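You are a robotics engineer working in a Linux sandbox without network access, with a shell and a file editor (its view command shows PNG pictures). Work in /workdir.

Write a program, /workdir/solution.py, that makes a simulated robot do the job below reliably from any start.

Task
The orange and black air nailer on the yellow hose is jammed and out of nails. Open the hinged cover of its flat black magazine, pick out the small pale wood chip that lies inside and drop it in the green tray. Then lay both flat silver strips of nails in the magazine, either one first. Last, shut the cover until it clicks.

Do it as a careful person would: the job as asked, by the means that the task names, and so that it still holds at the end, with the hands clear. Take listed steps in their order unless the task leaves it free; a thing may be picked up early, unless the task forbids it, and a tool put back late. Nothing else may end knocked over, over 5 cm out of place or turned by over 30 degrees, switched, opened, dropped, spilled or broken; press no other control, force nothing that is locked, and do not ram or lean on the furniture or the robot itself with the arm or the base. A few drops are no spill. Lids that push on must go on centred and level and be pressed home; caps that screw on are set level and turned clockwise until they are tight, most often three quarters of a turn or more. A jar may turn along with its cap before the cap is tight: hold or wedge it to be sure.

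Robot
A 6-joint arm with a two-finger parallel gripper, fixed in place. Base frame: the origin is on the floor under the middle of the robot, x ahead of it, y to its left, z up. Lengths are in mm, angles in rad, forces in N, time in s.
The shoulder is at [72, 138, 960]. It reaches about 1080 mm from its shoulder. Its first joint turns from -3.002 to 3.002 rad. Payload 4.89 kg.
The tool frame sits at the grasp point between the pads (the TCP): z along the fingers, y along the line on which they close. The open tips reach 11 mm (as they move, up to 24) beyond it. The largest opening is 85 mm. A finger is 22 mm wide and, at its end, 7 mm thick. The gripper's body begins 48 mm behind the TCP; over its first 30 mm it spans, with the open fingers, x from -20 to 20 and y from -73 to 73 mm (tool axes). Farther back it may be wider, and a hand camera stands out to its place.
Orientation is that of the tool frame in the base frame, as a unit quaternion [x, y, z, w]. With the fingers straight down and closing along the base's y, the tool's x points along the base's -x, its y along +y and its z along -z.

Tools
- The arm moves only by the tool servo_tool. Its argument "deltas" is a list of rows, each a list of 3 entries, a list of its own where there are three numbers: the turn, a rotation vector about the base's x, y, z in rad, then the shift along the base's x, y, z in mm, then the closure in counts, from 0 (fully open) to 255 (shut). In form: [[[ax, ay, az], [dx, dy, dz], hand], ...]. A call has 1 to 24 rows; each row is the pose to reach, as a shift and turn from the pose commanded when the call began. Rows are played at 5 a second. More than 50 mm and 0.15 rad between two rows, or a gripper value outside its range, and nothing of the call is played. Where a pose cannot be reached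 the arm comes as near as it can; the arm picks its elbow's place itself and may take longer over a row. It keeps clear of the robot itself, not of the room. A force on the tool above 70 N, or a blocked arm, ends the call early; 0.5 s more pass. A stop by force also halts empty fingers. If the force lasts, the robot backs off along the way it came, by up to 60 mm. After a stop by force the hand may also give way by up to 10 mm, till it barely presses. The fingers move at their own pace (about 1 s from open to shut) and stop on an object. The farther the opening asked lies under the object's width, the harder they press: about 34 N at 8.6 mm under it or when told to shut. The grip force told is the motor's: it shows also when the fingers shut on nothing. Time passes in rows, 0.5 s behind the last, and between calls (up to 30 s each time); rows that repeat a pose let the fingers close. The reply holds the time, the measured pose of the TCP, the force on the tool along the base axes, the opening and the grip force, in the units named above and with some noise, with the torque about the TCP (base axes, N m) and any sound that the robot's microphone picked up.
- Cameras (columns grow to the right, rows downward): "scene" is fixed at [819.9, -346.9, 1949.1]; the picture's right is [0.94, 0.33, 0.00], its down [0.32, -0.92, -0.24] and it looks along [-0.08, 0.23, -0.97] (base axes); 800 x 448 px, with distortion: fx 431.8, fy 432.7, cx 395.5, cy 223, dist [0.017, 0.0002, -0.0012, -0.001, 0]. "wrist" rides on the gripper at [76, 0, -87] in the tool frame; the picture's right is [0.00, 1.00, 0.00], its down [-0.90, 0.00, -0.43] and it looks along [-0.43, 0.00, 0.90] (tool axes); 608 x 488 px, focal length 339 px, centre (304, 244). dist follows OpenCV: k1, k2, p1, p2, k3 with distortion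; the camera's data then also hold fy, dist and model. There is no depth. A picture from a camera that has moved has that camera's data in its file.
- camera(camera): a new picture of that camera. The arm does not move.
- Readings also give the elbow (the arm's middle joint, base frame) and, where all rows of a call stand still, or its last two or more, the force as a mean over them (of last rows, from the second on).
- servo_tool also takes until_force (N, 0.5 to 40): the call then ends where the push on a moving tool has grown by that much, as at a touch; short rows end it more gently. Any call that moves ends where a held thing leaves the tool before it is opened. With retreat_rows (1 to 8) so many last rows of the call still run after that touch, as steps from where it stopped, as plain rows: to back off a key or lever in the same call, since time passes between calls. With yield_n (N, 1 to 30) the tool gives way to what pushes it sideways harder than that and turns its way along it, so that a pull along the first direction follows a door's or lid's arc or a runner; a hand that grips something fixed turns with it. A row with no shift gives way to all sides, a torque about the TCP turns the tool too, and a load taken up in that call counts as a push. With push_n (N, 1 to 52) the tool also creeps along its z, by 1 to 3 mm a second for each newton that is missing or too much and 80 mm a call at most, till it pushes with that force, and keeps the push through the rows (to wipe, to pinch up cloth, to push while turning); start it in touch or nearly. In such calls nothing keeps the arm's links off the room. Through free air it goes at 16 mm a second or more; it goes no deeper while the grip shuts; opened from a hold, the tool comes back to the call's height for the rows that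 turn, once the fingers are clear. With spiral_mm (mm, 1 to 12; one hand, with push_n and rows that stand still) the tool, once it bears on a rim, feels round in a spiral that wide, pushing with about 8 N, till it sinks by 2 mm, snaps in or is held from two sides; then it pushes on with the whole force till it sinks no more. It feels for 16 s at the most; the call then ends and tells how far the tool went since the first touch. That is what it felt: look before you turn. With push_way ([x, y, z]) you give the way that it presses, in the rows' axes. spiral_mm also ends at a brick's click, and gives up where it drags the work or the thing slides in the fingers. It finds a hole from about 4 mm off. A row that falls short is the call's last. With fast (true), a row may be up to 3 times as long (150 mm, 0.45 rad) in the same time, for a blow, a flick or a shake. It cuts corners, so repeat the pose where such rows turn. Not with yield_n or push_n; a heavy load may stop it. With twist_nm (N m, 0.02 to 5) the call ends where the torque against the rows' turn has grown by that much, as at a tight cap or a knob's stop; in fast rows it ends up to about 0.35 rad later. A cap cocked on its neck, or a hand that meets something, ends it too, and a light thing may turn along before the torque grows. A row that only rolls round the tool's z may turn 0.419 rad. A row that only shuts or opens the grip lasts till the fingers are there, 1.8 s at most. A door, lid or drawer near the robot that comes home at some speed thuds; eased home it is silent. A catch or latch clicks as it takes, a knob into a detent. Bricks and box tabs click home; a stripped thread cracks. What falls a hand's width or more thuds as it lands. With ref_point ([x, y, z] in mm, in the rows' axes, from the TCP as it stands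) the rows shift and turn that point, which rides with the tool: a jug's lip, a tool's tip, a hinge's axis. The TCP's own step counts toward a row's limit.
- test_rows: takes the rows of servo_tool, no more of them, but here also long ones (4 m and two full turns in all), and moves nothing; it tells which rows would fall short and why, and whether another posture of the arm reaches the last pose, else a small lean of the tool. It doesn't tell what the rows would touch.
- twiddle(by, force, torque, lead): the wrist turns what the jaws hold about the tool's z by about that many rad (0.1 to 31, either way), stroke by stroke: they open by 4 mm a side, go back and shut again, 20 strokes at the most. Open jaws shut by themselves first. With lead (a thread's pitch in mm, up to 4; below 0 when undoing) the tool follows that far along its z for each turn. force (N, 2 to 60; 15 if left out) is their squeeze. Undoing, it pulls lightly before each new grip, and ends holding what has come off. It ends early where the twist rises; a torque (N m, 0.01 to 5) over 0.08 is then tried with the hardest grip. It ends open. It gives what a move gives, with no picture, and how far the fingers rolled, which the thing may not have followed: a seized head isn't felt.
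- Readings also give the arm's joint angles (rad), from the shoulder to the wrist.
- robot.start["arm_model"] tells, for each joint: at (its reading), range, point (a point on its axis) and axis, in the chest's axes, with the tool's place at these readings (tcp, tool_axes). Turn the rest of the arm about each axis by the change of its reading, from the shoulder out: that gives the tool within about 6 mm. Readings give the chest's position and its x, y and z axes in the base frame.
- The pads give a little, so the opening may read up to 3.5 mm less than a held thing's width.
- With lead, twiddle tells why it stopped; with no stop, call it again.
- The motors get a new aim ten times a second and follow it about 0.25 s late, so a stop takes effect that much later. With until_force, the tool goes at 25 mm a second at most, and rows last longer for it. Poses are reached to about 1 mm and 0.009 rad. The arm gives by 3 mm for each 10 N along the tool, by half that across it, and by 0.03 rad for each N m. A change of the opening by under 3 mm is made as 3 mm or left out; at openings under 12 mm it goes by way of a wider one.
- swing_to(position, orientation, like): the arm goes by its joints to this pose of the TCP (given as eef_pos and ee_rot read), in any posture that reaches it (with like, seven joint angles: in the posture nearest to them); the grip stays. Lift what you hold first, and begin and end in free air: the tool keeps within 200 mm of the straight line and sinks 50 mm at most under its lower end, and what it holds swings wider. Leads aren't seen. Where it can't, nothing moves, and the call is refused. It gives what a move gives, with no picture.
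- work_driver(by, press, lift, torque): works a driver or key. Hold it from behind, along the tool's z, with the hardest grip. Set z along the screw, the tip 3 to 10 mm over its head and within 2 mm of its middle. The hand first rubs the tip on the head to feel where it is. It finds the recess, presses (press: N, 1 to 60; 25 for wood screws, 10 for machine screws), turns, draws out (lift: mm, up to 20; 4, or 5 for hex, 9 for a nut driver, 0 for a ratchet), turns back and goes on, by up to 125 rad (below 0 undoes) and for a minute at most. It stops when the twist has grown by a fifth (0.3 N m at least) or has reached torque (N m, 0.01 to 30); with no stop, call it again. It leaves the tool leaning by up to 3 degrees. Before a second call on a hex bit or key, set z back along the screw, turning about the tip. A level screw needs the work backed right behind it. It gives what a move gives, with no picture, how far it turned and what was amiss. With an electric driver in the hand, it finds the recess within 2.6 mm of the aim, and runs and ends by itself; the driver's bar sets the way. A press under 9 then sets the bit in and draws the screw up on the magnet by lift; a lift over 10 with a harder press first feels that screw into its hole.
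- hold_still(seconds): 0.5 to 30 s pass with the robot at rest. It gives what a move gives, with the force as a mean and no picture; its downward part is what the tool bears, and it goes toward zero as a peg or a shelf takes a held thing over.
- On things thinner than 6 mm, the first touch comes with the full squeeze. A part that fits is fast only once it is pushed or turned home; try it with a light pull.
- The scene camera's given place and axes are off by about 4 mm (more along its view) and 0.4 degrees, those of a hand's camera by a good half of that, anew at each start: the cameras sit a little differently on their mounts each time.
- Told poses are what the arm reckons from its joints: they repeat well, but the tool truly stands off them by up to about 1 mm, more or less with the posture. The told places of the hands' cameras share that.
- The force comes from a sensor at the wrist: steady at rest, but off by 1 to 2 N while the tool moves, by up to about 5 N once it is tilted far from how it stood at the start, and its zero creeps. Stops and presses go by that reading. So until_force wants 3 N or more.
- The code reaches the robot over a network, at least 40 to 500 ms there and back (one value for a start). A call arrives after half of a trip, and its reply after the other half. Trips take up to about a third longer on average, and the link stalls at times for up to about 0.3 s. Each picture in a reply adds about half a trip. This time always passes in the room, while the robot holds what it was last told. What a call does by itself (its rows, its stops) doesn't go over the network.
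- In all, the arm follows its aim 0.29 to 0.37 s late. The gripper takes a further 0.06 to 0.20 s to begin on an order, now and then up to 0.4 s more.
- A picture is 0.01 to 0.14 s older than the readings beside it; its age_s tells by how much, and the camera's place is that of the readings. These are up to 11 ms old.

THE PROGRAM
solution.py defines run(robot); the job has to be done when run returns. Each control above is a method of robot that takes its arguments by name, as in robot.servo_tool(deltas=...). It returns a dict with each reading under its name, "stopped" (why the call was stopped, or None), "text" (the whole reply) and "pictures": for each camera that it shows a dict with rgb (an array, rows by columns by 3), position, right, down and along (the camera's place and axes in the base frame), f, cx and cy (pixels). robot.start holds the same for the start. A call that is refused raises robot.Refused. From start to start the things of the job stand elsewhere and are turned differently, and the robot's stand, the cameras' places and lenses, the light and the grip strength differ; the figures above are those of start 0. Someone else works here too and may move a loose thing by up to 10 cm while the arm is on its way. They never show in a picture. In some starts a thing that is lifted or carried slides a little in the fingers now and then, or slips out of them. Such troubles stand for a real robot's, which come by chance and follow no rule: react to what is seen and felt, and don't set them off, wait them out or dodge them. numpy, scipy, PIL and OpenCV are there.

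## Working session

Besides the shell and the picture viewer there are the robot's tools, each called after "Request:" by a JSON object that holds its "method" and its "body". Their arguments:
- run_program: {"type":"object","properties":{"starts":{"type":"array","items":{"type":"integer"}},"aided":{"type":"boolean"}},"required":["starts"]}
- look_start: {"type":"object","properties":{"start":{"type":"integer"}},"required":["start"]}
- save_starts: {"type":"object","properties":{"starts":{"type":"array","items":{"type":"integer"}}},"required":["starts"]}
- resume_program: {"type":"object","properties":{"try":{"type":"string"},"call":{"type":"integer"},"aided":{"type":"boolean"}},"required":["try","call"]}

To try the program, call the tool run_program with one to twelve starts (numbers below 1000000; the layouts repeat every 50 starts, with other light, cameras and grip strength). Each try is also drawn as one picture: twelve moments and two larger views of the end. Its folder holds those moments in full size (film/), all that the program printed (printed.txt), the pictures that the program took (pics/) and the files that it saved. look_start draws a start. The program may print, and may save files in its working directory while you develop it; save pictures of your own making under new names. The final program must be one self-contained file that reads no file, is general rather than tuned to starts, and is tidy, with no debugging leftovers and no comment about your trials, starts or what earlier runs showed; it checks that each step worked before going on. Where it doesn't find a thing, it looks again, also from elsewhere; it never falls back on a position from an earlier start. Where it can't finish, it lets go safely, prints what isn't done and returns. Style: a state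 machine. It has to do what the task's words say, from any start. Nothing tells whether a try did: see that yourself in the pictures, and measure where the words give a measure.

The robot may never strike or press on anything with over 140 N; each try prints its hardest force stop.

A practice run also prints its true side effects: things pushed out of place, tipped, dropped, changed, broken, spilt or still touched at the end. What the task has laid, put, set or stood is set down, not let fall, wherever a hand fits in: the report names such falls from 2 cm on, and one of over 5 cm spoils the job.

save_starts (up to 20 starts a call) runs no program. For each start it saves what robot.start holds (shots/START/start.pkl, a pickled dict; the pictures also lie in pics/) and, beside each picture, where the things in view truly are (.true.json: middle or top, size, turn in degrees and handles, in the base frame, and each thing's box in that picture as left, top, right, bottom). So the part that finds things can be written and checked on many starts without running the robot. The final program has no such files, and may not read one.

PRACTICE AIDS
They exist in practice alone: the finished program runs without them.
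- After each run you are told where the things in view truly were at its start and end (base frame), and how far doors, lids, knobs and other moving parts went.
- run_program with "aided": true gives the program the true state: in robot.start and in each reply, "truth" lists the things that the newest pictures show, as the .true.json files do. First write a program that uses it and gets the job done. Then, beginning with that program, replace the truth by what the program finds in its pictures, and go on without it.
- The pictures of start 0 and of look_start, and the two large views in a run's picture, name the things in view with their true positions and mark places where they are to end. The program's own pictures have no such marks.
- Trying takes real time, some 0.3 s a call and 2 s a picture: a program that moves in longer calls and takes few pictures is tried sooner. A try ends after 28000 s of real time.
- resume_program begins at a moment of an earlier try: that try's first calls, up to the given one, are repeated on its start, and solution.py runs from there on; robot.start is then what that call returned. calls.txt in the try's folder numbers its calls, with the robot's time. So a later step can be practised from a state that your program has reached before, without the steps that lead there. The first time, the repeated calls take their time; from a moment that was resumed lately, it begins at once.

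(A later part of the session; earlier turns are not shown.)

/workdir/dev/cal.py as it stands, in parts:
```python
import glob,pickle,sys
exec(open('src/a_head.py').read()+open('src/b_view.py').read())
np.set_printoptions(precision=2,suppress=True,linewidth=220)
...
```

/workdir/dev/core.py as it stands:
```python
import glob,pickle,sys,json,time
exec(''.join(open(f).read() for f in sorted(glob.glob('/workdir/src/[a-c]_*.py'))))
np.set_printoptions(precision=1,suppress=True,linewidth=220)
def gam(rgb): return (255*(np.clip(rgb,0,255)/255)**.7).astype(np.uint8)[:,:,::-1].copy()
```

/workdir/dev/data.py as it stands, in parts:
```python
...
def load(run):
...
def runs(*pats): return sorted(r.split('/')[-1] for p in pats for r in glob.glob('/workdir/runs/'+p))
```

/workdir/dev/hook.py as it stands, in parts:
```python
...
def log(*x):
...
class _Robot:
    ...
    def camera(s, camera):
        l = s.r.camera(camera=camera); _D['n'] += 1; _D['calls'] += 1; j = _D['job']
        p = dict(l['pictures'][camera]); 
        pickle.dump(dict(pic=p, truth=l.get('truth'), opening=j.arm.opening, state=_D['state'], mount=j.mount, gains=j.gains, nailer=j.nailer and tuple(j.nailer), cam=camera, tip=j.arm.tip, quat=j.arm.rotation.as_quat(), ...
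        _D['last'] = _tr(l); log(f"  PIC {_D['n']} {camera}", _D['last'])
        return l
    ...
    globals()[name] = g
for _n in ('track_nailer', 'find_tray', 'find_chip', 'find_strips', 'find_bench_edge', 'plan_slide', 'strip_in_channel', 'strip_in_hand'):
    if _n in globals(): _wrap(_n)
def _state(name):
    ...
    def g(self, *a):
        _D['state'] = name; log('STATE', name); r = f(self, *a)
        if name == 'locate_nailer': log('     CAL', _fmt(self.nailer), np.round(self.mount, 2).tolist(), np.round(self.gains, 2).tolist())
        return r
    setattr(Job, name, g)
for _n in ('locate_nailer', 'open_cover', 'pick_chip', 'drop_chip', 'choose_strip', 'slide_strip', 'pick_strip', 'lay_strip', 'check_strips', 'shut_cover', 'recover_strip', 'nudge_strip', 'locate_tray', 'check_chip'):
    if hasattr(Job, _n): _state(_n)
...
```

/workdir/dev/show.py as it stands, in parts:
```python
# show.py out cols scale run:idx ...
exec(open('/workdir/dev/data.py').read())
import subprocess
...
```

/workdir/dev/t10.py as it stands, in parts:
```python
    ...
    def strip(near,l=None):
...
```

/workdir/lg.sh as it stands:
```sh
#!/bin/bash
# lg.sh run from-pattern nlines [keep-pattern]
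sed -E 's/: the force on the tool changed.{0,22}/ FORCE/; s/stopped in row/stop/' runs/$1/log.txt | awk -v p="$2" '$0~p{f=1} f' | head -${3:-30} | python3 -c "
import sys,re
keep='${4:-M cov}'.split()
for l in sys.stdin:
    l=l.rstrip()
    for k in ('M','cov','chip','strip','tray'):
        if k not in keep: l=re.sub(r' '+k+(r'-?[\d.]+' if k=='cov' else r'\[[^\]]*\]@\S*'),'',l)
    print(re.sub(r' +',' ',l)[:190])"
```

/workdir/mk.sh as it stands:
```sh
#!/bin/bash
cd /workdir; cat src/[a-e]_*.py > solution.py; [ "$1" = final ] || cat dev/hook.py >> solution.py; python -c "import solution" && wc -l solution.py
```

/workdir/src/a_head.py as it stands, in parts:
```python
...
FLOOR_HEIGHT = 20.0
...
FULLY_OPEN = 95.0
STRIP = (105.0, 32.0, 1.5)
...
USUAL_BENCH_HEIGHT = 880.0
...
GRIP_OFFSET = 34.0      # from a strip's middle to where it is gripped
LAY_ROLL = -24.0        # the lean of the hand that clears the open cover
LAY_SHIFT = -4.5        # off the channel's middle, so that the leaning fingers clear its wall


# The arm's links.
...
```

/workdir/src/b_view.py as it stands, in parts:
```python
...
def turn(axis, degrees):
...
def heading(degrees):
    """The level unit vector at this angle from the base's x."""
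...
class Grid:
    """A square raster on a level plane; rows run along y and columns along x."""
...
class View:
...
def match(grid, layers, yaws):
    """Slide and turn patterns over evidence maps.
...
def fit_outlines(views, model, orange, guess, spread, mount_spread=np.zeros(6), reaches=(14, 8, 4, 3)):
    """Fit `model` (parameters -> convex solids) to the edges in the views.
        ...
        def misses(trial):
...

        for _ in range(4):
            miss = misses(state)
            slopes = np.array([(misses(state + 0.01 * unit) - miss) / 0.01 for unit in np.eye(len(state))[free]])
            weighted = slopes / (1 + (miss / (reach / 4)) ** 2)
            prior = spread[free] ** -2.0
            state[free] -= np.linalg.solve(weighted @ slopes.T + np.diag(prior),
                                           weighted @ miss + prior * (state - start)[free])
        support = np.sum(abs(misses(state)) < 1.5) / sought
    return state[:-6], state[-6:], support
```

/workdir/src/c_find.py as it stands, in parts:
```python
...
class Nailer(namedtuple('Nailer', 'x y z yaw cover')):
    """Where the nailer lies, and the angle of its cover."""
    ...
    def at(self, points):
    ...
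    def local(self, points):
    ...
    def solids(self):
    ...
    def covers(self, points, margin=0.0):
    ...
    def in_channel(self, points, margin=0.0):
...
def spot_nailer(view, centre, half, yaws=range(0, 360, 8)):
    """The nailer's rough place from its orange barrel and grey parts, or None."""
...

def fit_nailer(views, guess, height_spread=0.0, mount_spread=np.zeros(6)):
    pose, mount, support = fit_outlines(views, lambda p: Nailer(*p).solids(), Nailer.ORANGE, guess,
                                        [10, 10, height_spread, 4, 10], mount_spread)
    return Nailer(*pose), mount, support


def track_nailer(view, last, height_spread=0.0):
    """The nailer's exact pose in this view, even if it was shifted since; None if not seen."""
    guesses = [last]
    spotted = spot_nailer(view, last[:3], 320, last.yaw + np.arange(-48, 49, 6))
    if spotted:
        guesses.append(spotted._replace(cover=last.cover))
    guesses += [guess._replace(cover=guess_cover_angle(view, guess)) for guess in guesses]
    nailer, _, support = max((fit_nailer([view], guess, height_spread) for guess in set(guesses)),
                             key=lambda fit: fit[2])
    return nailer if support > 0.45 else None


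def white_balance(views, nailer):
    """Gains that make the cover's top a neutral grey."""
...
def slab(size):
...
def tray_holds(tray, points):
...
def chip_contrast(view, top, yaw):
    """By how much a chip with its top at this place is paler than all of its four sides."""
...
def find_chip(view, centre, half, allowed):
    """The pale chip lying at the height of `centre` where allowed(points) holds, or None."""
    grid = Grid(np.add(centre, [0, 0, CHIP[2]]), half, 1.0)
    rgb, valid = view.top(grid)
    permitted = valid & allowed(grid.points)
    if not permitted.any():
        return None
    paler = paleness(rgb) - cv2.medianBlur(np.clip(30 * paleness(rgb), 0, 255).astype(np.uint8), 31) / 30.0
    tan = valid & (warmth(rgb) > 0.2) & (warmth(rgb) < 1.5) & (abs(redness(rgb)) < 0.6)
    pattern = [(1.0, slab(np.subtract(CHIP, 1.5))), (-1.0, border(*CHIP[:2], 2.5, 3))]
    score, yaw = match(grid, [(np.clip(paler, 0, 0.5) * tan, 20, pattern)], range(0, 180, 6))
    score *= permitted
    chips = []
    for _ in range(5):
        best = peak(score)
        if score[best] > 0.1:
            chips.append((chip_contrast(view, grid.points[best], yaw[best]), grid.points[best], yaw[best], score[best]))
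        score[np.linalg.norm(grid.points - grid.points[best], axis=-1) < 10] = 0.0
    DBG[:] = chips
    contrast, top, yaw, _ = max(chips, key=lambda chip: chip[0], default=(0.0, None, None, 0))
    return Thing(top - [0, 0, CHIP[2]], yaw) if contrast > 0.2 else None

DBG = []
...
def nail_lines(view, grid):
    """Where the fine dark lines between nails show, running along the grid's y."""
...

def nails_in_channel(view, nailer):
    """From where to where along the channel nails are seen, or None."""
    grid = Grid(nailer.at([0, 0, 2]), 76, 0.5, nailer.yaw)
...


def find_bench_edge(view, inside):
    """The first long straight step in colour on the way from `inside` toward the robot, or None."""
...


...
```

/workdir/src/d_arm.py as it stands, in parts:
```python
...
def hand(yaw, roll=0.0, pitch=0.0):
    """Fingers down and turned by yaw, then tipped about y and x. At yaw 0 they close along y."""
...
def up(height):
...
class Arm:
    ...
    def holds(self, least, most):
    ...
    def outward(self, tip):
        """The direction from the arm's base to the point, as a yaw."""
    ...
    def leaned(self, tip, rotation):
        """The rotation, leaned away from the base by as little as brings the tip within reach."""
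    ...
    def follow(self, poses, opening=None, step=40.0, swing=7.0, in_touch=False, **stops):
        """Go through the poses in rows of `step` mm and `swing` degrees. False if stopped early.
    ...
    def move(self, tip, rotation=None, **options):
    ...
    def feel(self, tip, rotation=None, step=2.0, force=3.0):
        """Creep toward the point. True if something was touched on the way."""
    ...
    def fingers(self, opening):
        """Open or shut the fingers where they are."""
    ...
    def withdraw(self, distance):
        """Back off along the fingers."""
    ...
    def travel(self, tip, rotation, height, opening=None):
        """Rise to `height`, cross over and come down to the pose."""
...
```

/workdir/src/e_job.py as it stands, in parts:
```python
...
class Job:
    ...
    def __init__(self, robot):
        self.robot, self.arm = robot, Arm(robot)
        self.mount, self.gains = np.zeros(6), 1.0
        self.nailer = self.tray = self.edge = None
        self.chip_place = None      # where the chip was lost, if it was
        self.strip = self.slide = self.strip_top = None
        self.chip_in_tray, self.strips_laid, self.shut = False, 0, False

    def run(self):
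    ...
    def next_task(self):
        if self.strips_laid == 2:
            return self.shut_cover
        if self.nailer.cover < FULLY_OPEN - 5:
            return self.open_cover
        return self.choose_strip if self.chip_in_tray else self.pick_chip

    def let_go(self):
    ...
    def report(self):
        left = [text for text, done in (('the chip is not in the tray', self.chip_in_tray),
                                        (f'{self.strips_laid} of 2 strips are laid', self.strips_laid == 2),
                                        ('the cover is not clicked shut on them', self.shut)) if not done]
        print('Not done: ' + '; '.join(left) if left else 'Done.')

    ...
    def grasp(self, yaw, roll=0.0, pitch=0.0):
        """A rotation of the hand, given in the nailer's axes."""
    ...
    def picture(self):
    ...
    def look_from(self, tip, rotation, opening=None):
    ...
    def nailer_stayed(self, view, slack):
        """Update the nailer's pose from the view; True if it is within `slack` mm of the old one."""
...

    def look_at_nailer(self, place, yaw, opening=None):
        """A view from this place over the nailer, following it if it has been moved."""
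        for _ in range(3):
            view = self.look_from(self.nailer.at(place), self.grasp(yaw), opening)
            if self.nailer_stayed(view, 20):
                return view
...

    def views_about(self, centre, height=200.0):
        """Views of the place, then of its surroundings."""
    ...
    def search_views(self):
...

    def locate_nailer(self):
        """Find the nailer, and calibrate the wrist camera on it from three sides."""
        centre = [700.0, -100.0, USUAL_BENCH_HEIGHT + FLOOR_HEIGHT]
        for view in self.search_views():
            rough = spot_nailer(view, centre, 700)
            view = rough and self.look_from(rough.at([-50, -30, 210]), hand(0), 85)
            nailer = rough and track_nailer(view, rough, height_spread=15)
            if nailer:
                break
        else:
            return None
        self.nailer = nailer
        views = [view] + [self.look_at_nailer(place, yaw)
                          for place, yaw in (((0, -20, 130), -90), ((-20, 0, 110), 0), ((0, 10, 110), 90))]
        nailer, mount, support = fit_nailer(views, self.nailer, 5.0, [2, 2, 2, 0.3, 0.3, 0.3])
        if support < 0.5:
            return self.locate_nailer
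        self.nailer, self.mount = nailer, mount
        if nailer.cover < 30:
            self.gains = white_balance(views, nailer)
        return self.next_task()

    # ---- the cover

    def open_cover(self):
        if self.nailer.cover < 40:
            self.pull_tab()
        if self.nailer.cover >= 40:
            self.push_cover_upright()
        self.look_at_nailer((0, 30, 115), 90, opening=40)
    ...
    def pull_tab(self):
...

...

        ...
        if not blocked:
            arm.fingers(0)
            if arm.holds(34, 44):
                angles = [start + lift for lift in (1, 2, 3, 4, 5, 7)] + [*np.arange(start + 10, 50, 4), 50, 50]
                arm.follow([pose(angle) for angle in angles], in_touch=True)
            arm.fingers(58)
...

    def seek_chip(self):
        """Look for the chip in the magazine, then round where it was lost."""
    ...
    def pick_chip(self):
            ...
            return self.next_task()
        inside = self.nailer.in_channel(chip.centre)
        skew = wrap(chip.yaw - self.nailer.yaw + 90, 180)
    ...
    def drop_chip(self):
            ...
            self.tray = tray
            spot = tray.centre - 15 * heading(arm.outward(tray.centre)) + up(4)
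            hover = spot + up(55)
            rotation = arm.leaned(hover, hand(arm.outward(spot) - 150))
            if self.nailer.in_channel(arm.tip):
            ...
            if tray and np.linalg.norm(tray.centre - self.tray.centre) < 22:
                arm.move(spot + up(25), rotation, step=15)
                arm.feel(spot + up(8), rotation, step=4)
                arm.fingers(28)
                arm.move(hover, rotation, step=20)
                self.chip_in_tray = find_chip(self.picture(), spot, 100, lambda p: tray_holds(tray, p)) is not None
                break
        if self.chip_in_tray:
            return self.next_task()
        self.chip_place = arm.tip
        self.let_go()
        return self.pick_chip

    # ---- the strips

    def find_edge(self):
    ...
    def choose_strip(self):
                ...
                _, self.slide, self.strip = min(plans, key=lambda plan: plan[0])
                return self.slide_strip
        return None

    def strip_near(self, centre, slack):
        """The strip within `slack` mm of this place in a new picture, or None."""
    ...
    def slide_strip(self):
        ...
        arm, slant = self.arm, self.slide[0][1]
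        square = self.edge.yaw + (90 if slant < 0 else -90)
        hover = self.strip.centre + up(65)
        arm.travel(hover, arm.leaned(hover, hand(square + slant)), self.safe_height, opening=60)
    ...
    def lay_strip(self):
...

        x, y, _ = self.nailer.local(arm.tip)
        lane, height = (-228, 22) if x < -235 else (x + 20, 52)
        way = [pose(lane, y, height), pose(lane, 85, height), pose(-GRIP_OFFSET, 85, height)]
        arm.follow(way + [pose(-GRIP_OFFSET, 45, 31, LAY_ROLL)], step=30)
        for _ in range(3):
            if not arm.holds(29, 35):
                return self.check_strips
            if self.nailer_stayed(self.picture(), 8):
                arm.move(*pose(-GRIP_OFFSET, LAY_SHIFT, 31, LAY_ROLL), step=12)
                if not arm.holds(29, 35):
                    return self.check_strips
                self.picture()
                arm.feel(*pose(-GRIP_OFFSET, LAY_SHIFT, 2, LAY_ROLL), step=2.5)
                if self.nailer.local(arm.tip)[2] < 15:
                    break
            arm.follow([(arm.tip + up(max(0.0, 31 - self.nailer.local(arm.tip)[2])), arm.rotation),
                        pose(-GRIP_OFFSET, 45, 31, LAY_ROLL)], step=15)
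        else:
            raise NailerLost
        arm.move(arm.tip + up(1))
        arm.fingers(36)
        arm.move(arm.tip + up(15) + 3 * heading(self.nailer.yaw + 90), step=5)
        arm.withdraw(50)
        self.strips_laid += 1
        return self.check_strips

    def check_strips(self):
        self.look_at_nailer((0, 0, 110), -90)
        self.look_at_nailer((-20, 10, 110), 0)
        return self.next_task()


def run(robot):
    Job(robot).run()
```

```bash
cd /workdir; python - <<'E'
s=open('src/c_find.py').read()
a=s.index('def nails_in_channel'); b=s.index('def find_bench_edge')
s=s[:a]+'''def count_strips(views, nailer):
    """How many strips the channel shows, from the length over which nails are seen in it."""
    grid = Grid(nailer.at([0, 0, 2]), 70, 0.5, nailer.yaw)
    middle = abs(grid.y[:, 0]) < 15
    profile = np.max([np.percentile(nail_lines(view, grid)[middle], 90, axis=0) for view in views], axis=0)
    lined = grid.x[0][profile > max(0.06, 3 * np.percentile(profile, 5))]
    DBG[:] = [profile, lined]
    if len(lined) < 25:
        return 0
    return 2 if np.ptp(lined) > STRIP[0] + STAGGER / 2 else 1


'''+s[b:]
s=s.replace('''            chips.append((chip_contrast(view, grid.points[best], yaw[best]), grid.points[best], yaw[best], score[best]))
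''','''            chips.append((chip_contrast(view, grid.points[best], yaw[best]), grid.points[best], yaw[best]))
''').replace('''    DBG[:] = chips
    contrast, top, yaw, _ = max(chips, key=lambda chip: chip[0], default=(0.0, None, None, 0))
''','''    contrast, top, yaw = max(chips, key=lambda chip: chip[0], default=(0.0, None, None))
''')
s=s.replace('''def fit_nailer(views, guess, height_spread=0.0, mount_spread=np.zeros(6)):
    pose, mount, support = fit_outlines(views, lambda p: Nailer(*p).solids(), Nailer.ORANGE, guess,
                                        [10, 10, height_spread, 4, 10], mount_spread)
    return Nailer(*pose), mount, support
''','''def fit_nailer(views, guess, spread, **options):
    pose, mount, support = fit_outlines(views, lambda p: Nailer(*p).solids(), Nailer.ORANGE, guess, spread, **options)
    return Nailer(*pose), mount, support
''').replace('''max((fit_nailer([view], guess, height_spread) for guess in set(guesses)),''','''max((fit_nailer([view], guess, [10, 10, height_spread, 4, 10]) for guess in set(guesses)),''')
open('src/c_find.py','w').write(s)

s=open('src/b_view.py').read()
s=s.replace("support = np.sum(abs(misses(state)) < 1.5) / sought","support = np.sum(abs(misses(state)) < 1.5) / max(sought, 25 * len(solids))")
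open('src/b_view.py','w').write(s)

s=open('src/a_head.py').read()
s=s.replace('''clear its wall

''','''clear its wall
STAGGER = 12.0          # the second strip is laid this much farther back, so that both can be seen
''')
open('src/a_head.py','w').write(s)

s=open('src/e_job.py').read()
def rep(a,b):
    global s
    assert s.count(a)==1,(s.count(a),a)
    s=s.replace(a,b)
rep('''        self.mount, self.gains = np.zeros(6), 1.0
''','''        self.mount, self.gains, self.calibrated = np.zeros(6), 1.0, False
''')
rep('''        self.chip_in_tray, self.strips_laid, self.shut = False, 0, False
''','''        self.chip_out = self.chip_in_tray = self.strips_in = self.shut = False
        self.strips_set_down = self.strips_seen = 0
''')
rep('''        if self.strips_laid == 2:
            return self.shut_cover
        if self.nailer.cover < FULLY_OPEN - 5:
            return self.open_cover
        return self.choose_strip if self.chip_in_tray else self.pick_chip
''','''        if not self.calibrated:
            return self.calibrate
        if self.strips_in:
            return self.shut_cover
        if self.nailer.cover < FULLY_OPEN - 6:
            return self.open_cover
        return self.choose_strip if self.chip_out else self.pick_chip
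''')
rep('''        left = [text for text, done in (('the chip is not in the tray', self.chip_in_tray),
                                        (f'{self.strips_laid} of 2 strips are laid', self.strips_laid == 2),
                                        ('the cover is not clicked shut on them', self.shut)) if not done]
''','''        left = [text for text, done in (('the chip is not seen in the tray', self.chip_in_tray),
                                        (f'{self.strips_seen} of 2 strips seen in the magazine', self.strips_seen == 2),
                                        ('the cover is not clicked shut on them', self.shut)) if not done]
''')
rep('''    def look_at_nailer(self, place, yaw, opening=None):
        """A view from this place over the nailer, following it if it has been moved."""
        for _ in range(3):
            view = self.look_from(self.nailer.at(place), self.grasp(yaw), opening)
''','''    def look_at_nailer(self, place, yaw, roll=0.0, opening=None):
        """A view from this place over the nailer, following it if it has been moved."""
        for _ in range(3):
            view = self.look_from(self.nailer.at(place), self.grasp(yaw, roll), opening)
''')
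a=s.index('    def locate_nailer'); b=s.index('    # ---- the cover')
s=s[:a]+'''    def locate_nailer(self):
        """Find the nailer from afar, and confirm it from above."""
        centre = [700.0, -100.0, self.nailer.z if self.calibrated else USUAL_BENCH_HEIGHT + FLOOR_HEIGHT]
        for view in self.search_views():
            rough = spot_nailer(view, centre, 700)
            view = rough and self.look_from(rough.at([-50, -30, 210]), hand(0), 85)
            nailer = rough and track_nailer(view, rough, height_spread=0 if self.calibrated else 15)
            if nailer:
                self.nailer = nailer
                return self.next_task()
        return None

    def calibrate(self):
        """Fit the nailer's pose and the wrist camera's mount together, to views from five sides."""
        stations = (((-50, -30, 210), 0), ((0, -20, 130), -90), ((-20, 0, 110), 0), ((0, 10, 110), 90),
                    ((10, 59, 60), 90, -55))
        views = [self.look_at_nailer(*station) for station in stations]
        shut = self.nailer.cover < 15
        nailer, mount, support = fit_nailer(
            views, self.nailer._replace(cover=0.0) if shut else self.nailer, [10, 10, 10, 4, 0.5 if shut else 10],
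            mount_spread=[2, 2, 4, 0.3, 0.3, 0.3], reaches=(20, 14, 10, 8, 6, 4, 3, 3))
        if support < 0.55:
            return self.locate_nailer
        self.nailer, self.mount, self.calibrated = nailer, mount, True
        if shut:
            self.gains = white_balance(views[:4], nailer)
        return self.next_task()

'''+s[b:]

a=s.index('    def seek_chip'); b=s.index('        inside = self.nailer.in_channel(chip.centre)')
s=s[:a]+'''    def chip_in_channel(self):
        for yaw in (-90, 90):
            view = self.look_at_nailer((0, 10, 115), yaw, opening=30)
            chip = find_chip(view, self.nailer[:3], 90, lambda points: self.nailer.in_channel(points, -2))
            if chip:
                return chip
        return None

    def chip_on_bench(self):
        """Look for the chip round where it was lost, then round the nailer."""
        for place in (self.chip_place, self.nailer[:3]):
            centre = np.append(place[:2], self.nailer.bench)
            for view in self.views_about(centre, 150):
                chip = find_chip(view, centre, 240, lambda points: ~self.nailer.covers(points))
                if chip:
                    return chip
        return None

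    def pick_chip(self):
        """Pinch the chip by its long sides, wherever it lies."""
        arm = self.arm
        chip = self.chip_in_channel()
        if chip is None and self.chip_place is not None:
            chip = self.chip_on_bench()
        if chip is None or self.tray and tray_holds(self.tray, chip.centre):
            self.chip_out, self.chip_in_tray = True, chip is not None
            return self.next_task()
'''+s[b:]
rep('''            arm.fingers(0)
        arm.move(arm.tip + up(32), step=10)
''','''            arm.fingers(0)
        self.chip_place = spot
        arm.move(arm.tip + up(32), step=10)
''')
rep('''            spot = tray.centre - 15 * heading(arm.outward(tray.centre)) + up(4)
            hover = spot + up(55)
''','''            spot = tray.centre + up(20)
            hover = spot + up(40)
''')
rep('''                arm.move(spot + up(25), rotation, step=15)
                arm.feel(spot + up(8), rotation, step=4)
                arm.fingers(28)
                arm.move(hover, rotation, step=20)
                self.chip_in_tray = find_chip(self.picture(), spot, 100, lambda p: tray_holds(tray, p)) is not None
                break
        if self.chip_in_tray:
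            return self.next_task()
        self.chip_place = arm.tip
''','''                arm.feel(spot, rotation, step=5)
                arm.fingers(arm.opening + 8)
                arm.move(hover, rotation, step=20)
                self.chip_in_tray = self.chip_out = self.chip_seen_in(tray)
                break
        if self.chip_in_tray:
            return self.next_task()
        self.chip_place = arm.tip
''')
rep('''    # ---- the strips
''','''    def chip_seen_in(self, tray):
        for height, yaw in ((90, -150), (150, -90)):
            place = tray.centre + up(height)
            rotation = self.arm.leaned(place, hand(self.arm.outward(place) + yaw))
            self.arm.travel(place, rotation, place[2], opening=70)
            if find_chip(self.picture(), tray.centre + up(4), 110, lambda points: tray_holds(tray, points)):
                return True
        return False

    # ---- the strips
''')
rep('''                return self.slide_strip
        return None
''','''                return self.slide_strip
        self.strips_in = self.strips_seen > 0
        return self.shut_cover if self.strips_in else None
''')
rep('''        square = self.edge.yaw + (90 if slant < 0 else -90)
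''','''        beside_cover = slab((300, 280))(*self.nailer.local(self.strip.centre)[:2])
        square = self.edge.yaw + (90 if slant < 0 and not beside_cover else -90)
''')
a=s.index('        x, y, _ = self.nailer.local(arm.tip)'); b=s.index('def run(robot)')
s=s[:a]+'''        x, y, _ = self.nailer.local(arm.tip)
        lane, height = (-228, 22) if x < -235 else (x + 20, 52)
        along, across = STAGGER * (min(self.strips_seen, 1) - 0.5) - GRIP_OFFSET, LAY_SHIFT
        way = [pose(lane, y, height), pose(lane, 85, height), pose(along, 85, height)]
        arm.follow(way + [pose(along, 45, 31, LAY_ROLL)], step=30)
        for _ in range(4):
            if not arm.holds(29, 35):
                return self.check_strips
            if self.nailer_stayed(self.picture(), 8):
                arm.move(*pose(along, across, 31, LAY_ROLL), step=12)
                if not arm.holds(29, 35):
                    return self.check_strips
                before = np.array(arm.reading['wrist_force'])
                arm.feel(*pose(along, across, 2, LAY_ROLL), step=2.5)
                if self.nailer.local(arm.tip)[2] < 12.5:
                    break
                across += 2.0 if (arm.reading['wrist_force'] - before) @ heading(self.nailer.yaw + 90) > 1 else -2.0
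            arm.follow([(arm.tip + up(max(0.0, 31 - self.nailer.local(arm.tip)[2])), arm.rotation),
                        pose(along, 45, 31, LAY_ROLL)], step=15)
        else:
            raise NailerLost
        arm.move(arm.tip + up(1))
        self.strips_set_down += arm.holds(29, 35)
        arm.fingers(36)
        arm.move(arm.tip + up(15) + 3 * heading(self.nailer.yaw + 90), step=5)
        arm.withdraw(50)
        return self.check_strips

    def check_strips(self):
        """Count the strips in the magazine; they are all in once eye and hand agree on two."""
        views = [self.look_at_nailer((0, 0, 110), -90, opening=40), self.look_at_nailer((-20, 10, 110), 0)]
        self.strips_seen = count_strips(views, self.nailer)
        self.strips_in = self.strips_seen == 2 and self.strips_set_down >= 2
        return self.next_task()


'''+s[b:]
open('src/e_job.py','w').write(s)

s=open('dev/hook.py').read()
s=s.replace("laid=j.strips_laid","laid=j.strips_set_down").replace("'strip_in_channel', ","'count_strips', ").replace("if name == 'locate_nailer'","if name == 'calibrate'").replace("('locate_nailer', 'open","('locate_nailer', 'calibrate', 'drag_strip', 'open")
open('dev/hook.py','w').write(s)
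E
./mk.sh
cat > dev/test_lines.py <<'E'
exec(open('dev/data.py').read())
true=pickle.load(open('dev/mounts.pkl','rb'))
for r in runs(*sys.argv[1:]):
    D=load(r)
    S=[d for d in D if d['state']=='check_strips']
    for P in [[d for d in D if d['state']=='pick_chip'][:1]]+[S[i:i+2] for i in range(0,len(S),2)]:
        if not P: continue
        d=P[-1]
        N=Nailer(*d['N']) if d['N'] is not None else Nailer(*d['nailer'])
        e=count_strips([view(d,true[r][:6] if r in true else None) for d in P],N); p,l=DBG
        xs=sorted(round(N.local(t['centre'])[0]) for t in d['T'].get('brad strip',[]) if N.in_channel(t['centre']))
        print(d['id'],xs,e,len(l),len(l) and np.ptp(l),(np.percentile(p,[5,50,100])*100).round())
E
python dev/test_lines.py "014*" "015*"
```

```text
1237 solution.py
53:09 [] 0 7 11.0 [ 0.  1. 20.]
53:22 [-3] 1 135 105.0 [ 0.  5. 36.]
53:32 [-2, -1] 1 193 108.0 [ 0. 14. 37.]
52:09 [] 0 8 10.5 [ 1.  2. 32.]
56:12 [] 0 5 10.0 [ 0.  1. 14.]
56:25 [-2] 1 161 105.5 [ 0. 11. 60.]
56:32 [-2, 0] 1 187 109.5 [ 0. 17. 76.]
64:09 [] 0 6 11.0 [ 0.  0. 13.]
64:26 [-3] 1 168 105.5 [ 0. 13. 44.]
64:33 [-3, -1] 1 158 110.5 [ 0.  8. 56.]
67:09 [] 0 5 9.0 [ 0.  1. 44.]
67:22 [-1] 1 133 105.0 [ 1.  5. 57.]
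79:09 [] 0 9 10.0 [ 0.  1. 51.]
79:22 [-3] 1 159 107.0 [ 1.  7. 59.]
79:29 [-3, -1] 1 165 108.5 [ 0. 10. 60.]
```

Request:
{"method": "run_program", "body": {"starts": [52,57,67,50,51,54,55,58], "aided": true}}

```text
start 52: the program ran to its end; ended at 352 s after 159 calls; force stops 0; side effects: none; picture: runs/016_start52/film.png
truly, at the start (base frame, mm): nailer magazine cover middle [881.0, -194.0, 918.0], turned to -0.0 degrees (shut 0.0, open 95.0); sorting tray middle [1077.0, 48.0, 897.0], turned 160.0 degrees; brad strip middle [677.0, -207.0, 881.0], turned 128.0 degrees; nailer magazine top [870.0, -198.0, 900.0], turned 90.0 degrees; brad strip middle [700.0, -455.0, 881.0], turned -90.0 degrees; nailing block middle [730.0, 0.0, 899.0], turned -10.0 degrees; spare charger middle [780.0, 220.0, 905.0], turned -94.0 degrees
truly, at the end (base frame, mm): nailer magazine cover middle [881.0, -192.0, 918.0], turned to -0.0 degrees (shut 0.0, open 95.0); wood chip middle [1099.0, 84.0, 888.0], turned 108.0 degrees; sorting tray middle [1077.0, 48.0, 897.0], turned 160.0 degrees; nailer magazine top [870.0, -196.0, 900.0], turned 90.0 degrees; brad nailer trigger middle [821.0, -257.0, 910.0], slid to -0.0 (shut 0.0, open 6.0); brad nailer middle [854.0, -252.0, 909.0], turned 90.0 degrees; blow gun trigger middle [940.0, -475.0, 892.0], slid to -0.0 (shut 0.0, open 8.0); walnut panel middle [1130.0, -200.0, 889.0], turned 0.0 degrees; blow gun middle [961.0, -435.0, 892.0], turned 75.0 degrees
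truly, parts that move: nailer magazine cover turns from 0 (shut) to 95 (open) degrees: -0 at the start, -0 to 95 on the way, -0 at the end; brad nailer trigger slides from 0 (shut) to 6 (open) mm: -0 at the start, -0 to -0 on the way, -0 at the end; blow gun trigger slides from 0 (shut) to 8 (open) mm: -0 at the start, -0 to -0 on the way, -0 at the end
Done.

start 57: the program ran to its end; ended at 262 s after 130 calls; force stops 0; side effects: none; picture: runs/016_start57/film.png
truly, at the start (base frame, mm): nailer magazine cover middle [581.0, -394.0, 918.0], turned to -0.0 degrees (shut 0.0, open 95.0); sorting tray middle [825.0, -175.0, 897.0], turned -144.0 degrees; brad strip middle [440.0, -615.0, 881.0], turned 91.0 degrees; nailer magazine top [570.0, -398.0, 900.0], turned 90.0 degrees; brad strip middle [364.0, -534.0, 881.0], turned -15.0 degrees; brad nailer trigger middle [520.0, -458.0, 910.0], slid to -0.0 (shut 0.0, open 6.0); brad nailer middle [553.0, -454.0, 909.0], turned 90.0 degrees
truly, at the end (base frame, mm): nailer magazine cover middle [581.0, -392.0, 918.0], turned to -0.0 degrees (shut 0.0, open 95.0); wood chip middle [810.0, -184.0, 885.0], turned -164.0 degrees; sorting tray middle [825.0, -175.0, 897.0], turned -144.0 degrees; nailer magazine top [570.0, -395.0, 900.0], turned 91.0 degrees; brad nailer trigger middle [520.0, -456.0, 910.0], slid to -0.0 (shut 0.0, open 6.0); brad nailer middle [553.0, -451.0, 909.0], turned 91.0 degrees; nailing block middle [430.0, -200.0, 899.0], turned -10.0 degrees; blow gun trigger middle [641.0, -675.0, 892.0], slid to -0.0 (shut 0.0, open 8.0); walnut panel middle [830.0, -400.0, 889.0], turned 0.0 degrees; blow gun middle [661.0, -635.0, 892.0], turned 75.0 degrees
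truly, parts that move: nailer magazine cover turns from 0 (shut) to 95 (open) degrees: -0 at the start, -0 to 95 on the way, -0 at the end; brad nailer trigger slides from 0 (shut) to 6 (open) mm: -0 at the start, -0 to -0 on the way, -0 at the end; blow gun trigger slides from 0 (shut) to 8 (open) mm: -0 at the start, -0 to -0 on the way, -0 at the end
Done.

start 67: the program ran to its end; ended at 196 s after 100 calls; force stops 0; side effects: none; picture: runs/016_start67/film.png
truly, at the start (base frame, mm): nailer magazine cover middle [831.0, -194.0, 918.0], turned to -0.0 degrees (shut 0.0, open 95.0); sorting tray middle [998.0, 9.0, 897.0], turned 74.0 degrees; brad strip middle [594.0, -583.0, 881.0], turned -178.0 degrees; nailer magazine top [820.0, -198.0, 900.0], turned 90.0 degrees; brad strip middle [610.0, -314.0, 881.0], turned 154.0 degrees; brad nailer trigger middle [770.0, -258.0, 910.0], slid to -0.0 (shut 0.0, open 6.0); brad nailer middle [803.0, -254.0, 909.0], turned 90.0 degrees
truly, at the end (base frame, mm): nailer magazine cover middle [831.0, -193.0, 918.0], turned to -0.0 degrees (shut 0.0, open 95.0); sorting tray middle [998.0, 9.0, 897.0], turned 74.0 degrees; brad strip middle [594.0, -583.0, 881.0], turned -178.0 degrees; nailer magazine top [820.0, -197.0, 900.0], turned 90.0 degrees; brad nailer trigger middle [770.0, -257.0, 910.0], slid to -0.0 (shut 0.0, open 6.0); brad nailer middle [803.0, -253.0, 909.0], turned 90.0 degrees; nailing block middle [680.0, 0.0, 899.0], turned -10.0 degrees; blow gun trigger middle [890.0, -475.0, 892.0], slid to -0.0 (shut 0.0, open 8.0); blow gun middle [911.0, -435.0, 892.0], turned 75.0 degrees; walnut panel middle [1080.0, -200.0, 889.0], turned 0.0 degrees
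truly, parts that move: nailer magazine cover turns from 0 (shut) to 95 (open) degrees: -0 at the start, -0 to 95 on the way, -0 at the end; brad nailer trigger slides from 0 (shut) to 6 (open) mm: -0 at the start, -0 to -0 on the way, -0 at the end; blow gun trigger slides from 0 (shut) to 8 (open) mm: -0 at the start, -0 to -0 on the way, -0 at the end
Not done: 1 of 2 strips seen in the magazine

start 50: the program ran to its end; ended at 316 s after 157 calls; force stops 0; side effects: none; picture: runs/016_start50/film.png
truly, at the start (base frame, mm): nailer magazine cover middle [831.0, -194.0, 918.0], turned to -0.0 degrees (shut 0.0, open 95.0); sorting tray middle [1075.0, 39.0, 897.0], turned -33.0 degrees; brad strip middle [768.0, -446.0, 881.0], turned -166.0 degrees; nailer magazine top [820.0, -198.0, 900.0], turned 90.0 degrees; brad strip middle [640.0, -421.0, 881.0], turned 126.0 degrees; brad nailer trigger middle [770.0, -258.0, 910.0], slid to -0.0 (shut 0.0, open 6.0)
truly, at the end (base frame, mm): nailer magazine cover middle [831.0, -192.0, 918.0], turned to -0.0 degrees (shut 0.0, open 95.0); wood chip middle [1070.0, 47.0, 885.0], turned -113.0 degrees; sorting tray middle [1075.0, 39.0, 897.0], turned -33.0 degrees; nailer magazine top [821.0, -196.0, 900.0], turned 90.0 degrees; brad nailer trigger middle [771.0, -257.0, 910.0], slid to -0.0 (shut 0.0, open 6.0); brad nailer middle [804.0, -252.0, 909.0], turned 90.0 degrees; nailing block middle [680.0, 0.0, 899.0], turned -10.0 degrees; blow gun trigger middle [890.0, -475.0, 892.0], slid to -0.0 (shut 0.0, open 8.0); walnut panel middle [1080.0, -200.0, 889.0], turned 0.0 degrees; blow gun middle [911.0, -435.0, 892.0], turned 75.0 degrees
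truly, parts that move: nailer magazine cover turns from 0 (shut) to 95 (open) degrees: -0 at the start, -0 to 95 on the way, -0 at the end; brad nailer trigger slides from 0 (shut) to 6 (open) mm: -0 at the start, -0 to -0 on the way, -0 at the end; blow gun trigger slides from 0 (shut) to 8 (open) mm: -0 at the start, -0 to -0 on the way, -0 at the end
Done.

start 51: the program ran to its end; ended at 262 s after 122 calls; force stops 0; side effects: none; picture: runs/016_start51/film.png
truly, at the start (base frame, mm): nailer magazine cover middle [831.0, -144.0, 918.0], turned to -0.0 degrees (shut 0.0, open 95.0); sorting tray middle [1072.0, 50.0, 897.0], turned -165.0 degrees; brad strip middle [602.0, -385.0, 881.0], turned -167.0 degrees; nailer magazine top [820.0, -148.0, 900.0], turned 90.0 degrees; brad strip middle [739.0, -404.0, 881.0], turned 79.0 degrees; nailing block middle [680.0, 50.0, 899.0], turned -10.0 degrees; brad nailer trigger middle [770.0, -208.0, 910.0], slid to -0.0 (shut 0.0, open 6.0); brad nailer middle [803.0, -204.0, 909.0], turned 90.0 degrees; spare charger middle [730.0, 270.0, 905.0], turned -94.0 degrees
truly, at the end (base frame, mm): nailer magazine cover middle [831.0, -142.0, 918.0], turned to -0.0 degrees (shut 0.0, open 95.0); sorting tray middle [1072.0, 50.0, 897.0], turned -165.0 degrees; nailer magazine top [820.0, -146.0, 900.0], turned 91.0 degrees; brad nailer trigger middle [770.0, -207.0, 910.0], slid to -0.0 (shut 0.0, open 6.0); brad nailer middle [803.0, -202.0, 909.0], turned 91.0 degrees; nailing block middle [680.0, 50.0, 899.0], turned -10.0 degrees; blow gun trigger middle [891.0, -425.0, 892.0], slid to -0.0 (shut 0.0, open 8.0); blow gun middle [911.0, -385.0, 892.0], turned 75.0 degrees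; walnut panel middle [1080.0, -150.0, 889.0], turned 0.0 degrees
truly, parts that move: nailer magazine cover turns from 0 (shut) to 95 (open) degrees: -0 at the start, -0 to 95 on the way, -0 at the end; brad nailer trigger slides from 0 (shut) to 6 (open) mm: -0 at the start, -0 to -0 on the way, -0 at the end; blow gun trigger slides from 0 (shut) to 8 (open) mm: -0 at the start, -0 to -0 on the way, -0 at the end
Done.

start 54: the program ran to its end; ended at 223 s after 131 calls; force stops 0; side effects: none; picture: runs/016_start54/film.png
truly, at the start (base frame, mm): nailer magazine cover middle [881.0, -144.0, 918.0], turned to -0.0 degrees (shut 0.0, open 95.0); sorting tray middle [1074.0, 79.0, 897.0], turned 126.0 degrees; brad strip middle [799.0, -351.0, 881.0], turned 103.0 degrees; nailer magazine top [870.0, -148.0, 900.0], turned 90.0 degrees; brad strip middle [675.0, -292.0, 881.0], turned -84.0 degrees; nailing block middle [730.0, 50.0, 899.0], turned -10.0 degrees; brad nailer trigger middle [820.0, -208.0, 910.0], slid to -0.0 (shut 0.0, open 6.0); brad nailer middle [853.0, -204.0, 909.0], turned 90.0 degrees; spare charger middle [780.0, 270.0, 905.0], turned -94.0 degrees
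truly, at the end (base frame, mm): nailer magazine cover middle [880.0, -141.0, 918.0], turned to -0.0 degrees (shut 0.0, open 95.0); wood chip middle [1070.0, 85.0, 885.0], turned -122.0 degrees; sorting tray middle [1074.0, 79.0, 897.0], turned 126.0 degrees; nailer magazine top [870.0, -145.0, 900.0], turned 91.0 degrees; brad nailer trigger middle [820.0, -206.0, 910.0], slid to -0.0 (shut 0.0, open 6.0); brad nailer middle [853.0, -201.0, 909.0], turned 91.0 degrees; nailing block middle [730.0, 50.0, 899.0], turned -10.0 degrees; blow gun trigger middle [941.0, -425.0, 892.0], slid to -0.0 (shut 0.0, open 8.0); walnut panel middle [1130.0, -150.0, 889.0], turned 0.0 degrees; blow gun middle [961.0, -385.0, 892.0], turned 75.0 degrees
truly, parts that move: nailer magazine cover turns from 0 (shut) to 95 (open) degrees: -0 at the start, -0 to 95 on the way, -0 at the end; brad nailer trigger slides from 0 (shut) to 6 (open) mm: -0 at the start, -0 to -0 on the way, -0 at the end; blow gun trigger slides from 0 (shut) to 8 (open) mm: -0 at the start, -0 to -0 on the way, -0 at the end
Done.

start 55: the program ran to its end; ended at 257 s after 146 calls; force stops 0; side effects: none; picture: runs/016_start55/film.png
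truly, at the start (base frame, mm): nailer magazine cover middle [831.0, -144.0, 918.0], turned to -0.0 degrees (shut 0.0, open 95.0); sorting tray middle [963.0, 77.0, 897.0], turned 74.0 degrees; brad strip middle [629.0, -268.0, 881.0], turned 150.0 degrees; nailer magazine top [820.0, -148.0, 900.0], turned 90.0 degrees; brad strip middle [607.0, -470.0, 881.0], turned 7.0 degrees; nailing block middle [680.0, 50.0, 899.0], turned -10.0 degrees; brad nailer trigger middle [770.0, -208.0, 910.0], slid to -0.0 (shut 0.0, open 6.0); brad nailer middle [803.0, -204.0, 909.0], turned 90.0 degrees; spare charger middle [730.0, 270.0, 905.0], turned -94.0 degrees
truly, at the end (base frame, mm): nailer magazine cover middle [832.0, -143.0, 918.0], turned to -0.0 degrees (shut 0.0, open 95.0); wood chip middle [964.0, 73.0, 888.0], turned 176.0 degrees; sorting tray middle [963.0, 77.0, 897.0], turned 74.0 degrees; nailer magazine top [821.0, -147.0, 900.0], turned 90.0 degrees; brad nailer trigger middle [771.0, -207.0, 910.0], slid to -0.0 (shut 0.0, open 6.0); brad nailer middle [804.0, -203.0, 909.0], turned 90.0 degrees; nailing block middle [680.0, 50.0, 899.0], turned -10.0 degrees; blow gun trigger middle [891.0, -425.0, 892.0], slid to -0.0 (shut 0.0, open 8.0); walnut panel middle [1080.0, -150.0, 889.0], turned 0.0 degrees; blow gun middle [911.0, -385.0, 892.0], turned 75.0 degrees
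truly, parts that move: nailer magazine cover turns from 0 (shut) to 95 (open) degrees: -0 at the start, -0 to 95 on the way, -0 at the end; brad nailer trigger slides from 0 (shut) to 6 (open) mm: -0 at the start, -0 to -0 on the way, -0 at the end; blow gun trigger slides from 0 (shut) to 8 (open) mm: -0 at the start, -0 to -0 on the way, -0 at the end; bench charger battery gauge button slides from 0 (shut) to 3 (open) mm: -0 at the start, -0 to -0 on the way, -0 at the end
Done.

start 58: the program ran to its end; ended at 252 s after 145 calls; force stops 0; side effects: none; picture: runs/016_start58/film.png
truly, at the start (base frame, mm): nailer magazine cover middle [831.0, -194.0, 918.0], turned to -0.0 degrees (shut 0.0, open 95.0); sorting tray middle [1080.0, 32.0, 897.0], turned 88.0 degrees; brad strip middle [633.0, -285.0, 881.0], turned -141.0 degrees; nailer magazine top [820.0, -198.0, 900.0], turned 90.0 degrees; brad strip middle [629.0, -455.0, 881.0], turned -39.0 degrees; spare charger middle [730.0, 220.0, 905.0], turned -94.0 degrees; bench charger battery gauge button middle [751.0, 445.0, 970.0], slid to -0.0 (shut 0.0, open 3.0); nailing block middle [680.0, 0.0, 899.0], turned -10.0 degrees
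truly, at the end (base frame, mm): nailer magazine cover middle [831.0, -193.0, 918.0], turned to -0.0 degrees (shut 0.0, open 95.0); sorting tray middle [1080.0, 32.0, 897.0], turned 88.0 degrees; nailer magazine top [820.0, -196.0, 900.0], turned 90.0 degrees; brad nailer trigger middle [770.0, -257.0, 910.0], slid to -0.0 (shut 0.0, open 6.0); brad nailer middle [803.0, -252.0, 909.0], turned 90.0 degrees; nailing block middle [680.0, 0.0, 899.0], turned -10.0 degrees; blow gun trigger middle [890.0, -475.0, 892.0], slid to -0.0 (shut 0.0, open 8.0); blow gun middle [911.0, -435.0, 892.0], turned 75.0 degrees; walnut panel middle [1080.0, -200.0, 889.0], turned 0.0 degrees
truly, parts that move: nailer magazine cover turns from 0 (shut) to 95 (open) degrees: -0 at the start, -0 to 95 on the way, -0 at the end; bench charger battery gauge button slides from 0 (shut) to 3 (open) mm: -0 at the start, -0 to -0 on the way, -0 at the end; brad nailer trigger slides from 0 (shut) to 6 (open) mm: -0 at the start, -0 to -0 on the way, -0 at the end; blow gun trigger slides from 0 (shut) to 8 (open) mm: -0 at the start, -0 to -0 on the way, -0 at the end
Done.
```

```bash
cd /workdir; cat > dev/judge.py <<'E'
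exec(open('/workdir/dev/data.py').read())
import re
AB=dict(locate_nailer='L',calibrate='K',open_cover='O',pick_chip='c',drop_chip='d',choose_strip='?',slide_strip='s',pick_strip='p',lay_strip='y',check_strips='v',shut_cover='Z',drag_strip='G',clear_rim='R')
for r in runs(*sys.argv[1:]):
    L=open(f'/workdir/runs/{r}/log.txt').read().split('\n'); D=load(r)
    seq=''; st=''; F={}; touch=[]; ev=[]
    for l in L:
        if l.startswith('STATE'): st=AB.get(l.split()[1],'X'); seq+=st
        m=re.match(r'\s+#(\d+) t\d+ \[(.*?)\] yaw\S+ F \[(.*?)\] w (\S+)',l)
        if m:
            p=np.array(m[2].split(),float); f=np.linalg.norm(np.array(m[3].split(),float)); F[st]=max(F.get(st,0),f)
            if st=='y' and 'force' in l: touch.append(float(p[2]))
            if 'left the tool' in l: ev.append(f'{st}:slip#{m[1]}')
            if 'thud' in l: ev.append(f'{st}:thud#{m[1]}')
            if 'out of' in l or 'blocked' in l: ev.append(f'{st}:reach#{m[1]}')
    cal=[d for d in D if d['state']=='open_cover'][:1]
    err=np.array(cal[0]['nailer'])[:4]-cal[0]['N'][:4] if cal and cal[0]['N'] is not None else None
    ins=None; chip=None
    for d in D:
        if d['N'] is not None and d['N'][4]>80: ins=[(*Nailer(*d['N']).local(t['centre']).round().astype(int).tolist(),t['tilt']) for t in d['T'].get('brad strip',[])]
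        if 'wood chip' in d['T'] and 'sorting tray' in d['T']:
            t=d['T']['sorting tray'][0]; chip=((np.array(d['T']['wood chip'][0]['centre'])-t['centre'])@turn('z',t['yaw']).as_matrix()).round().astype(int).tolist()
    print(r[4:].replace('start',''),seq,'| cal',err,'| F',' '.join(f'{k}{v:.0f}' for k,v in F.items() if v>5),'| touch',touch,'| strips',ins,'chip',chip,*ev,'|',open(f'/workdir/runs/{r}/printed.txt').read().strip()[-60:])
E
python dev/judge.py "016*"; ./lg.sh 016_start67 "STATE check_strips" 30 "strip"
```

```text
50 LKOcd?sp?spyv?sp?sp?spyvZ | cal [ 0.8 -0.3 -0.7  0.4] | F s7 | touch [12.1, 10.3] | strips [(6, -9, 3, 0), (-8, -7, 1, 0)] chip [-9, 4, -12] | Done.
51 LKOcd?spyv?spyvZ | cal [ 0.3  0.1 -0.8  0.2] | F K6 O8 s7 | touch [12.5, 12.2] | strips [(-8, -7, 1, 0), (4, -8, 3, 0)] chip [-13, 5, -12] | Done.
52 LKOcdccdc?spyv?spyvZ | cal [ 0.7  0.3 -0.9  0.3] | F O6 s7 | touch [10.8, 10.9] | strips [(-7, -8, 1, 0), (5, -8, 3, 0)] chip [-8, -41, -9] d:slip#41 d:thud#41 c:slip#57 d:slip#78 | Done.
54 LKOcd?spyv?sp?spyvZ | cal [-0.1  0.1 -1.1  0.1] | F s6 | touch [10.9, 12.1] | strips [(5, -7, 3, 0), (-7, -8, 1, 0)] chip [7, 0, -12] | Done.
55 LKOcd?sp?spyv?sp?spyvZ | cal [ 0.9  0.1 -1.2 -0.1] | F s7 | touch [10.3, 11.4] | strips [(-7, -7, 1, 0), (5, -8, 3, 0)] chip [-4, -2, -9] | Done.
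57 LKOcd?sp?spyv?spyvZ | cal [ 0.1  0.8 -0.7  0.1] | F s7 | touch [10.7, 11.6] | strips [(5, -7, 3, 0), (-7, -8, 1, 0)] chip [17, -2, -12] | Done.
58 LKOcd?sp?spyv?sp?spyvZ | cal [ 0.5 -0.6 -2.  -0.1] | F O7 s7 | touch [9.5, 10.5] | strips [(-8, -9, 1, 0), (6, -7, 3, 0)] chip [15, -27, -12] d:slip#43 | Done.
67 LKOcd?spyv?Z | cal [ 0.2 -0.6  0.1  0.2] | F O5 s7 | touch [11.5] | strips [(-226, -387, -19, 0), (-7, -8, 1, 0)] chip [4, 8, -12] | Not done: 1 of 2 strips seen in the magazine
STATE check_strips
 #77 t147 [-39.8 18.9 109.1] yaw0 F [ 0.8 1.3 -0.7] w 35.6 g 0.1
 #78 t151 [ -0.9 0. 110.2] yaw-89 F [-0.4 1.2 -0.1] w 39.6 g 0.1
 PIC 22 wrist strip[594, -583, 881]@-178/0 strip[813, -204, 901]@91/0
 track_nailer N[ 819.8 -197.1 900.1 0.6 95.4]
 #80 t156 [-19.4 9.9 110.5] yaw0 F [-0.1 0.4 -0.8] w 39.6 g 0.1
 PIC 23 wrist strip[594, -583, 881]@-178/0 strip[813, -204, 901]@91/0
 track_nailer N[ 820. -197. 900.1 0.6 95.6]
 count_strips 1
STATE choose_strip
 #82 t159 [-130.3 -169.5 269.7] yaw0 F [ 0.3 1. -0.2] w 85.2 g 0.1
 PIC 24 wrist strip[594, -583, 881]@-178/0 strip[813, -204, 901]@91/0
 track_nailer N[ 819. -197.3 900.1 0.6 96. ]
 find_strips []
 #84 t163 [-146.7 60.5 269.8] yaw0 F [0.1 0.7 0.1] w 85.2 g 0.2
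 PIC 25 wrist strip[594, -583, 881]@-178/0 strip[813, -204, 901]@91/0
 track_nailer N[ 819.9 -196.5 900.1 0.5 95.8]
 find_strips []
 #86 t167 [-132. -370.8 269.7] yaw1 F [-0.1 1.1 0.5] w 85.2 g 0.0
 PIC 26 wrist strip[594, -583, 881]@-178/0 strip[813, -204, 901]@91/0
 track_nailer None
 find_strips []
 #88 t172 [ 2.6 58.5 270.2] yaw-0 F [0. 0.3 0.1] w 85.2 g 0.1
 PIC 27 wrist strip[594, -583, 881]@-178/0 strip[813, -204, 901]@91/0
 track_nailer N[ 820.3 -196.7 900.1 0.7 95.6]
 find_strips []
 #90 t176 [ -1.3 -272.3 270.5] yaw3 F [0.5 0.7 0.5] w 85.2 g 0.0
 PIC 28 wrist strip[594, -583, 881]@-178/0 strip[813, -204, 901]@91/0
 track_nailer None
 find_strips []
```

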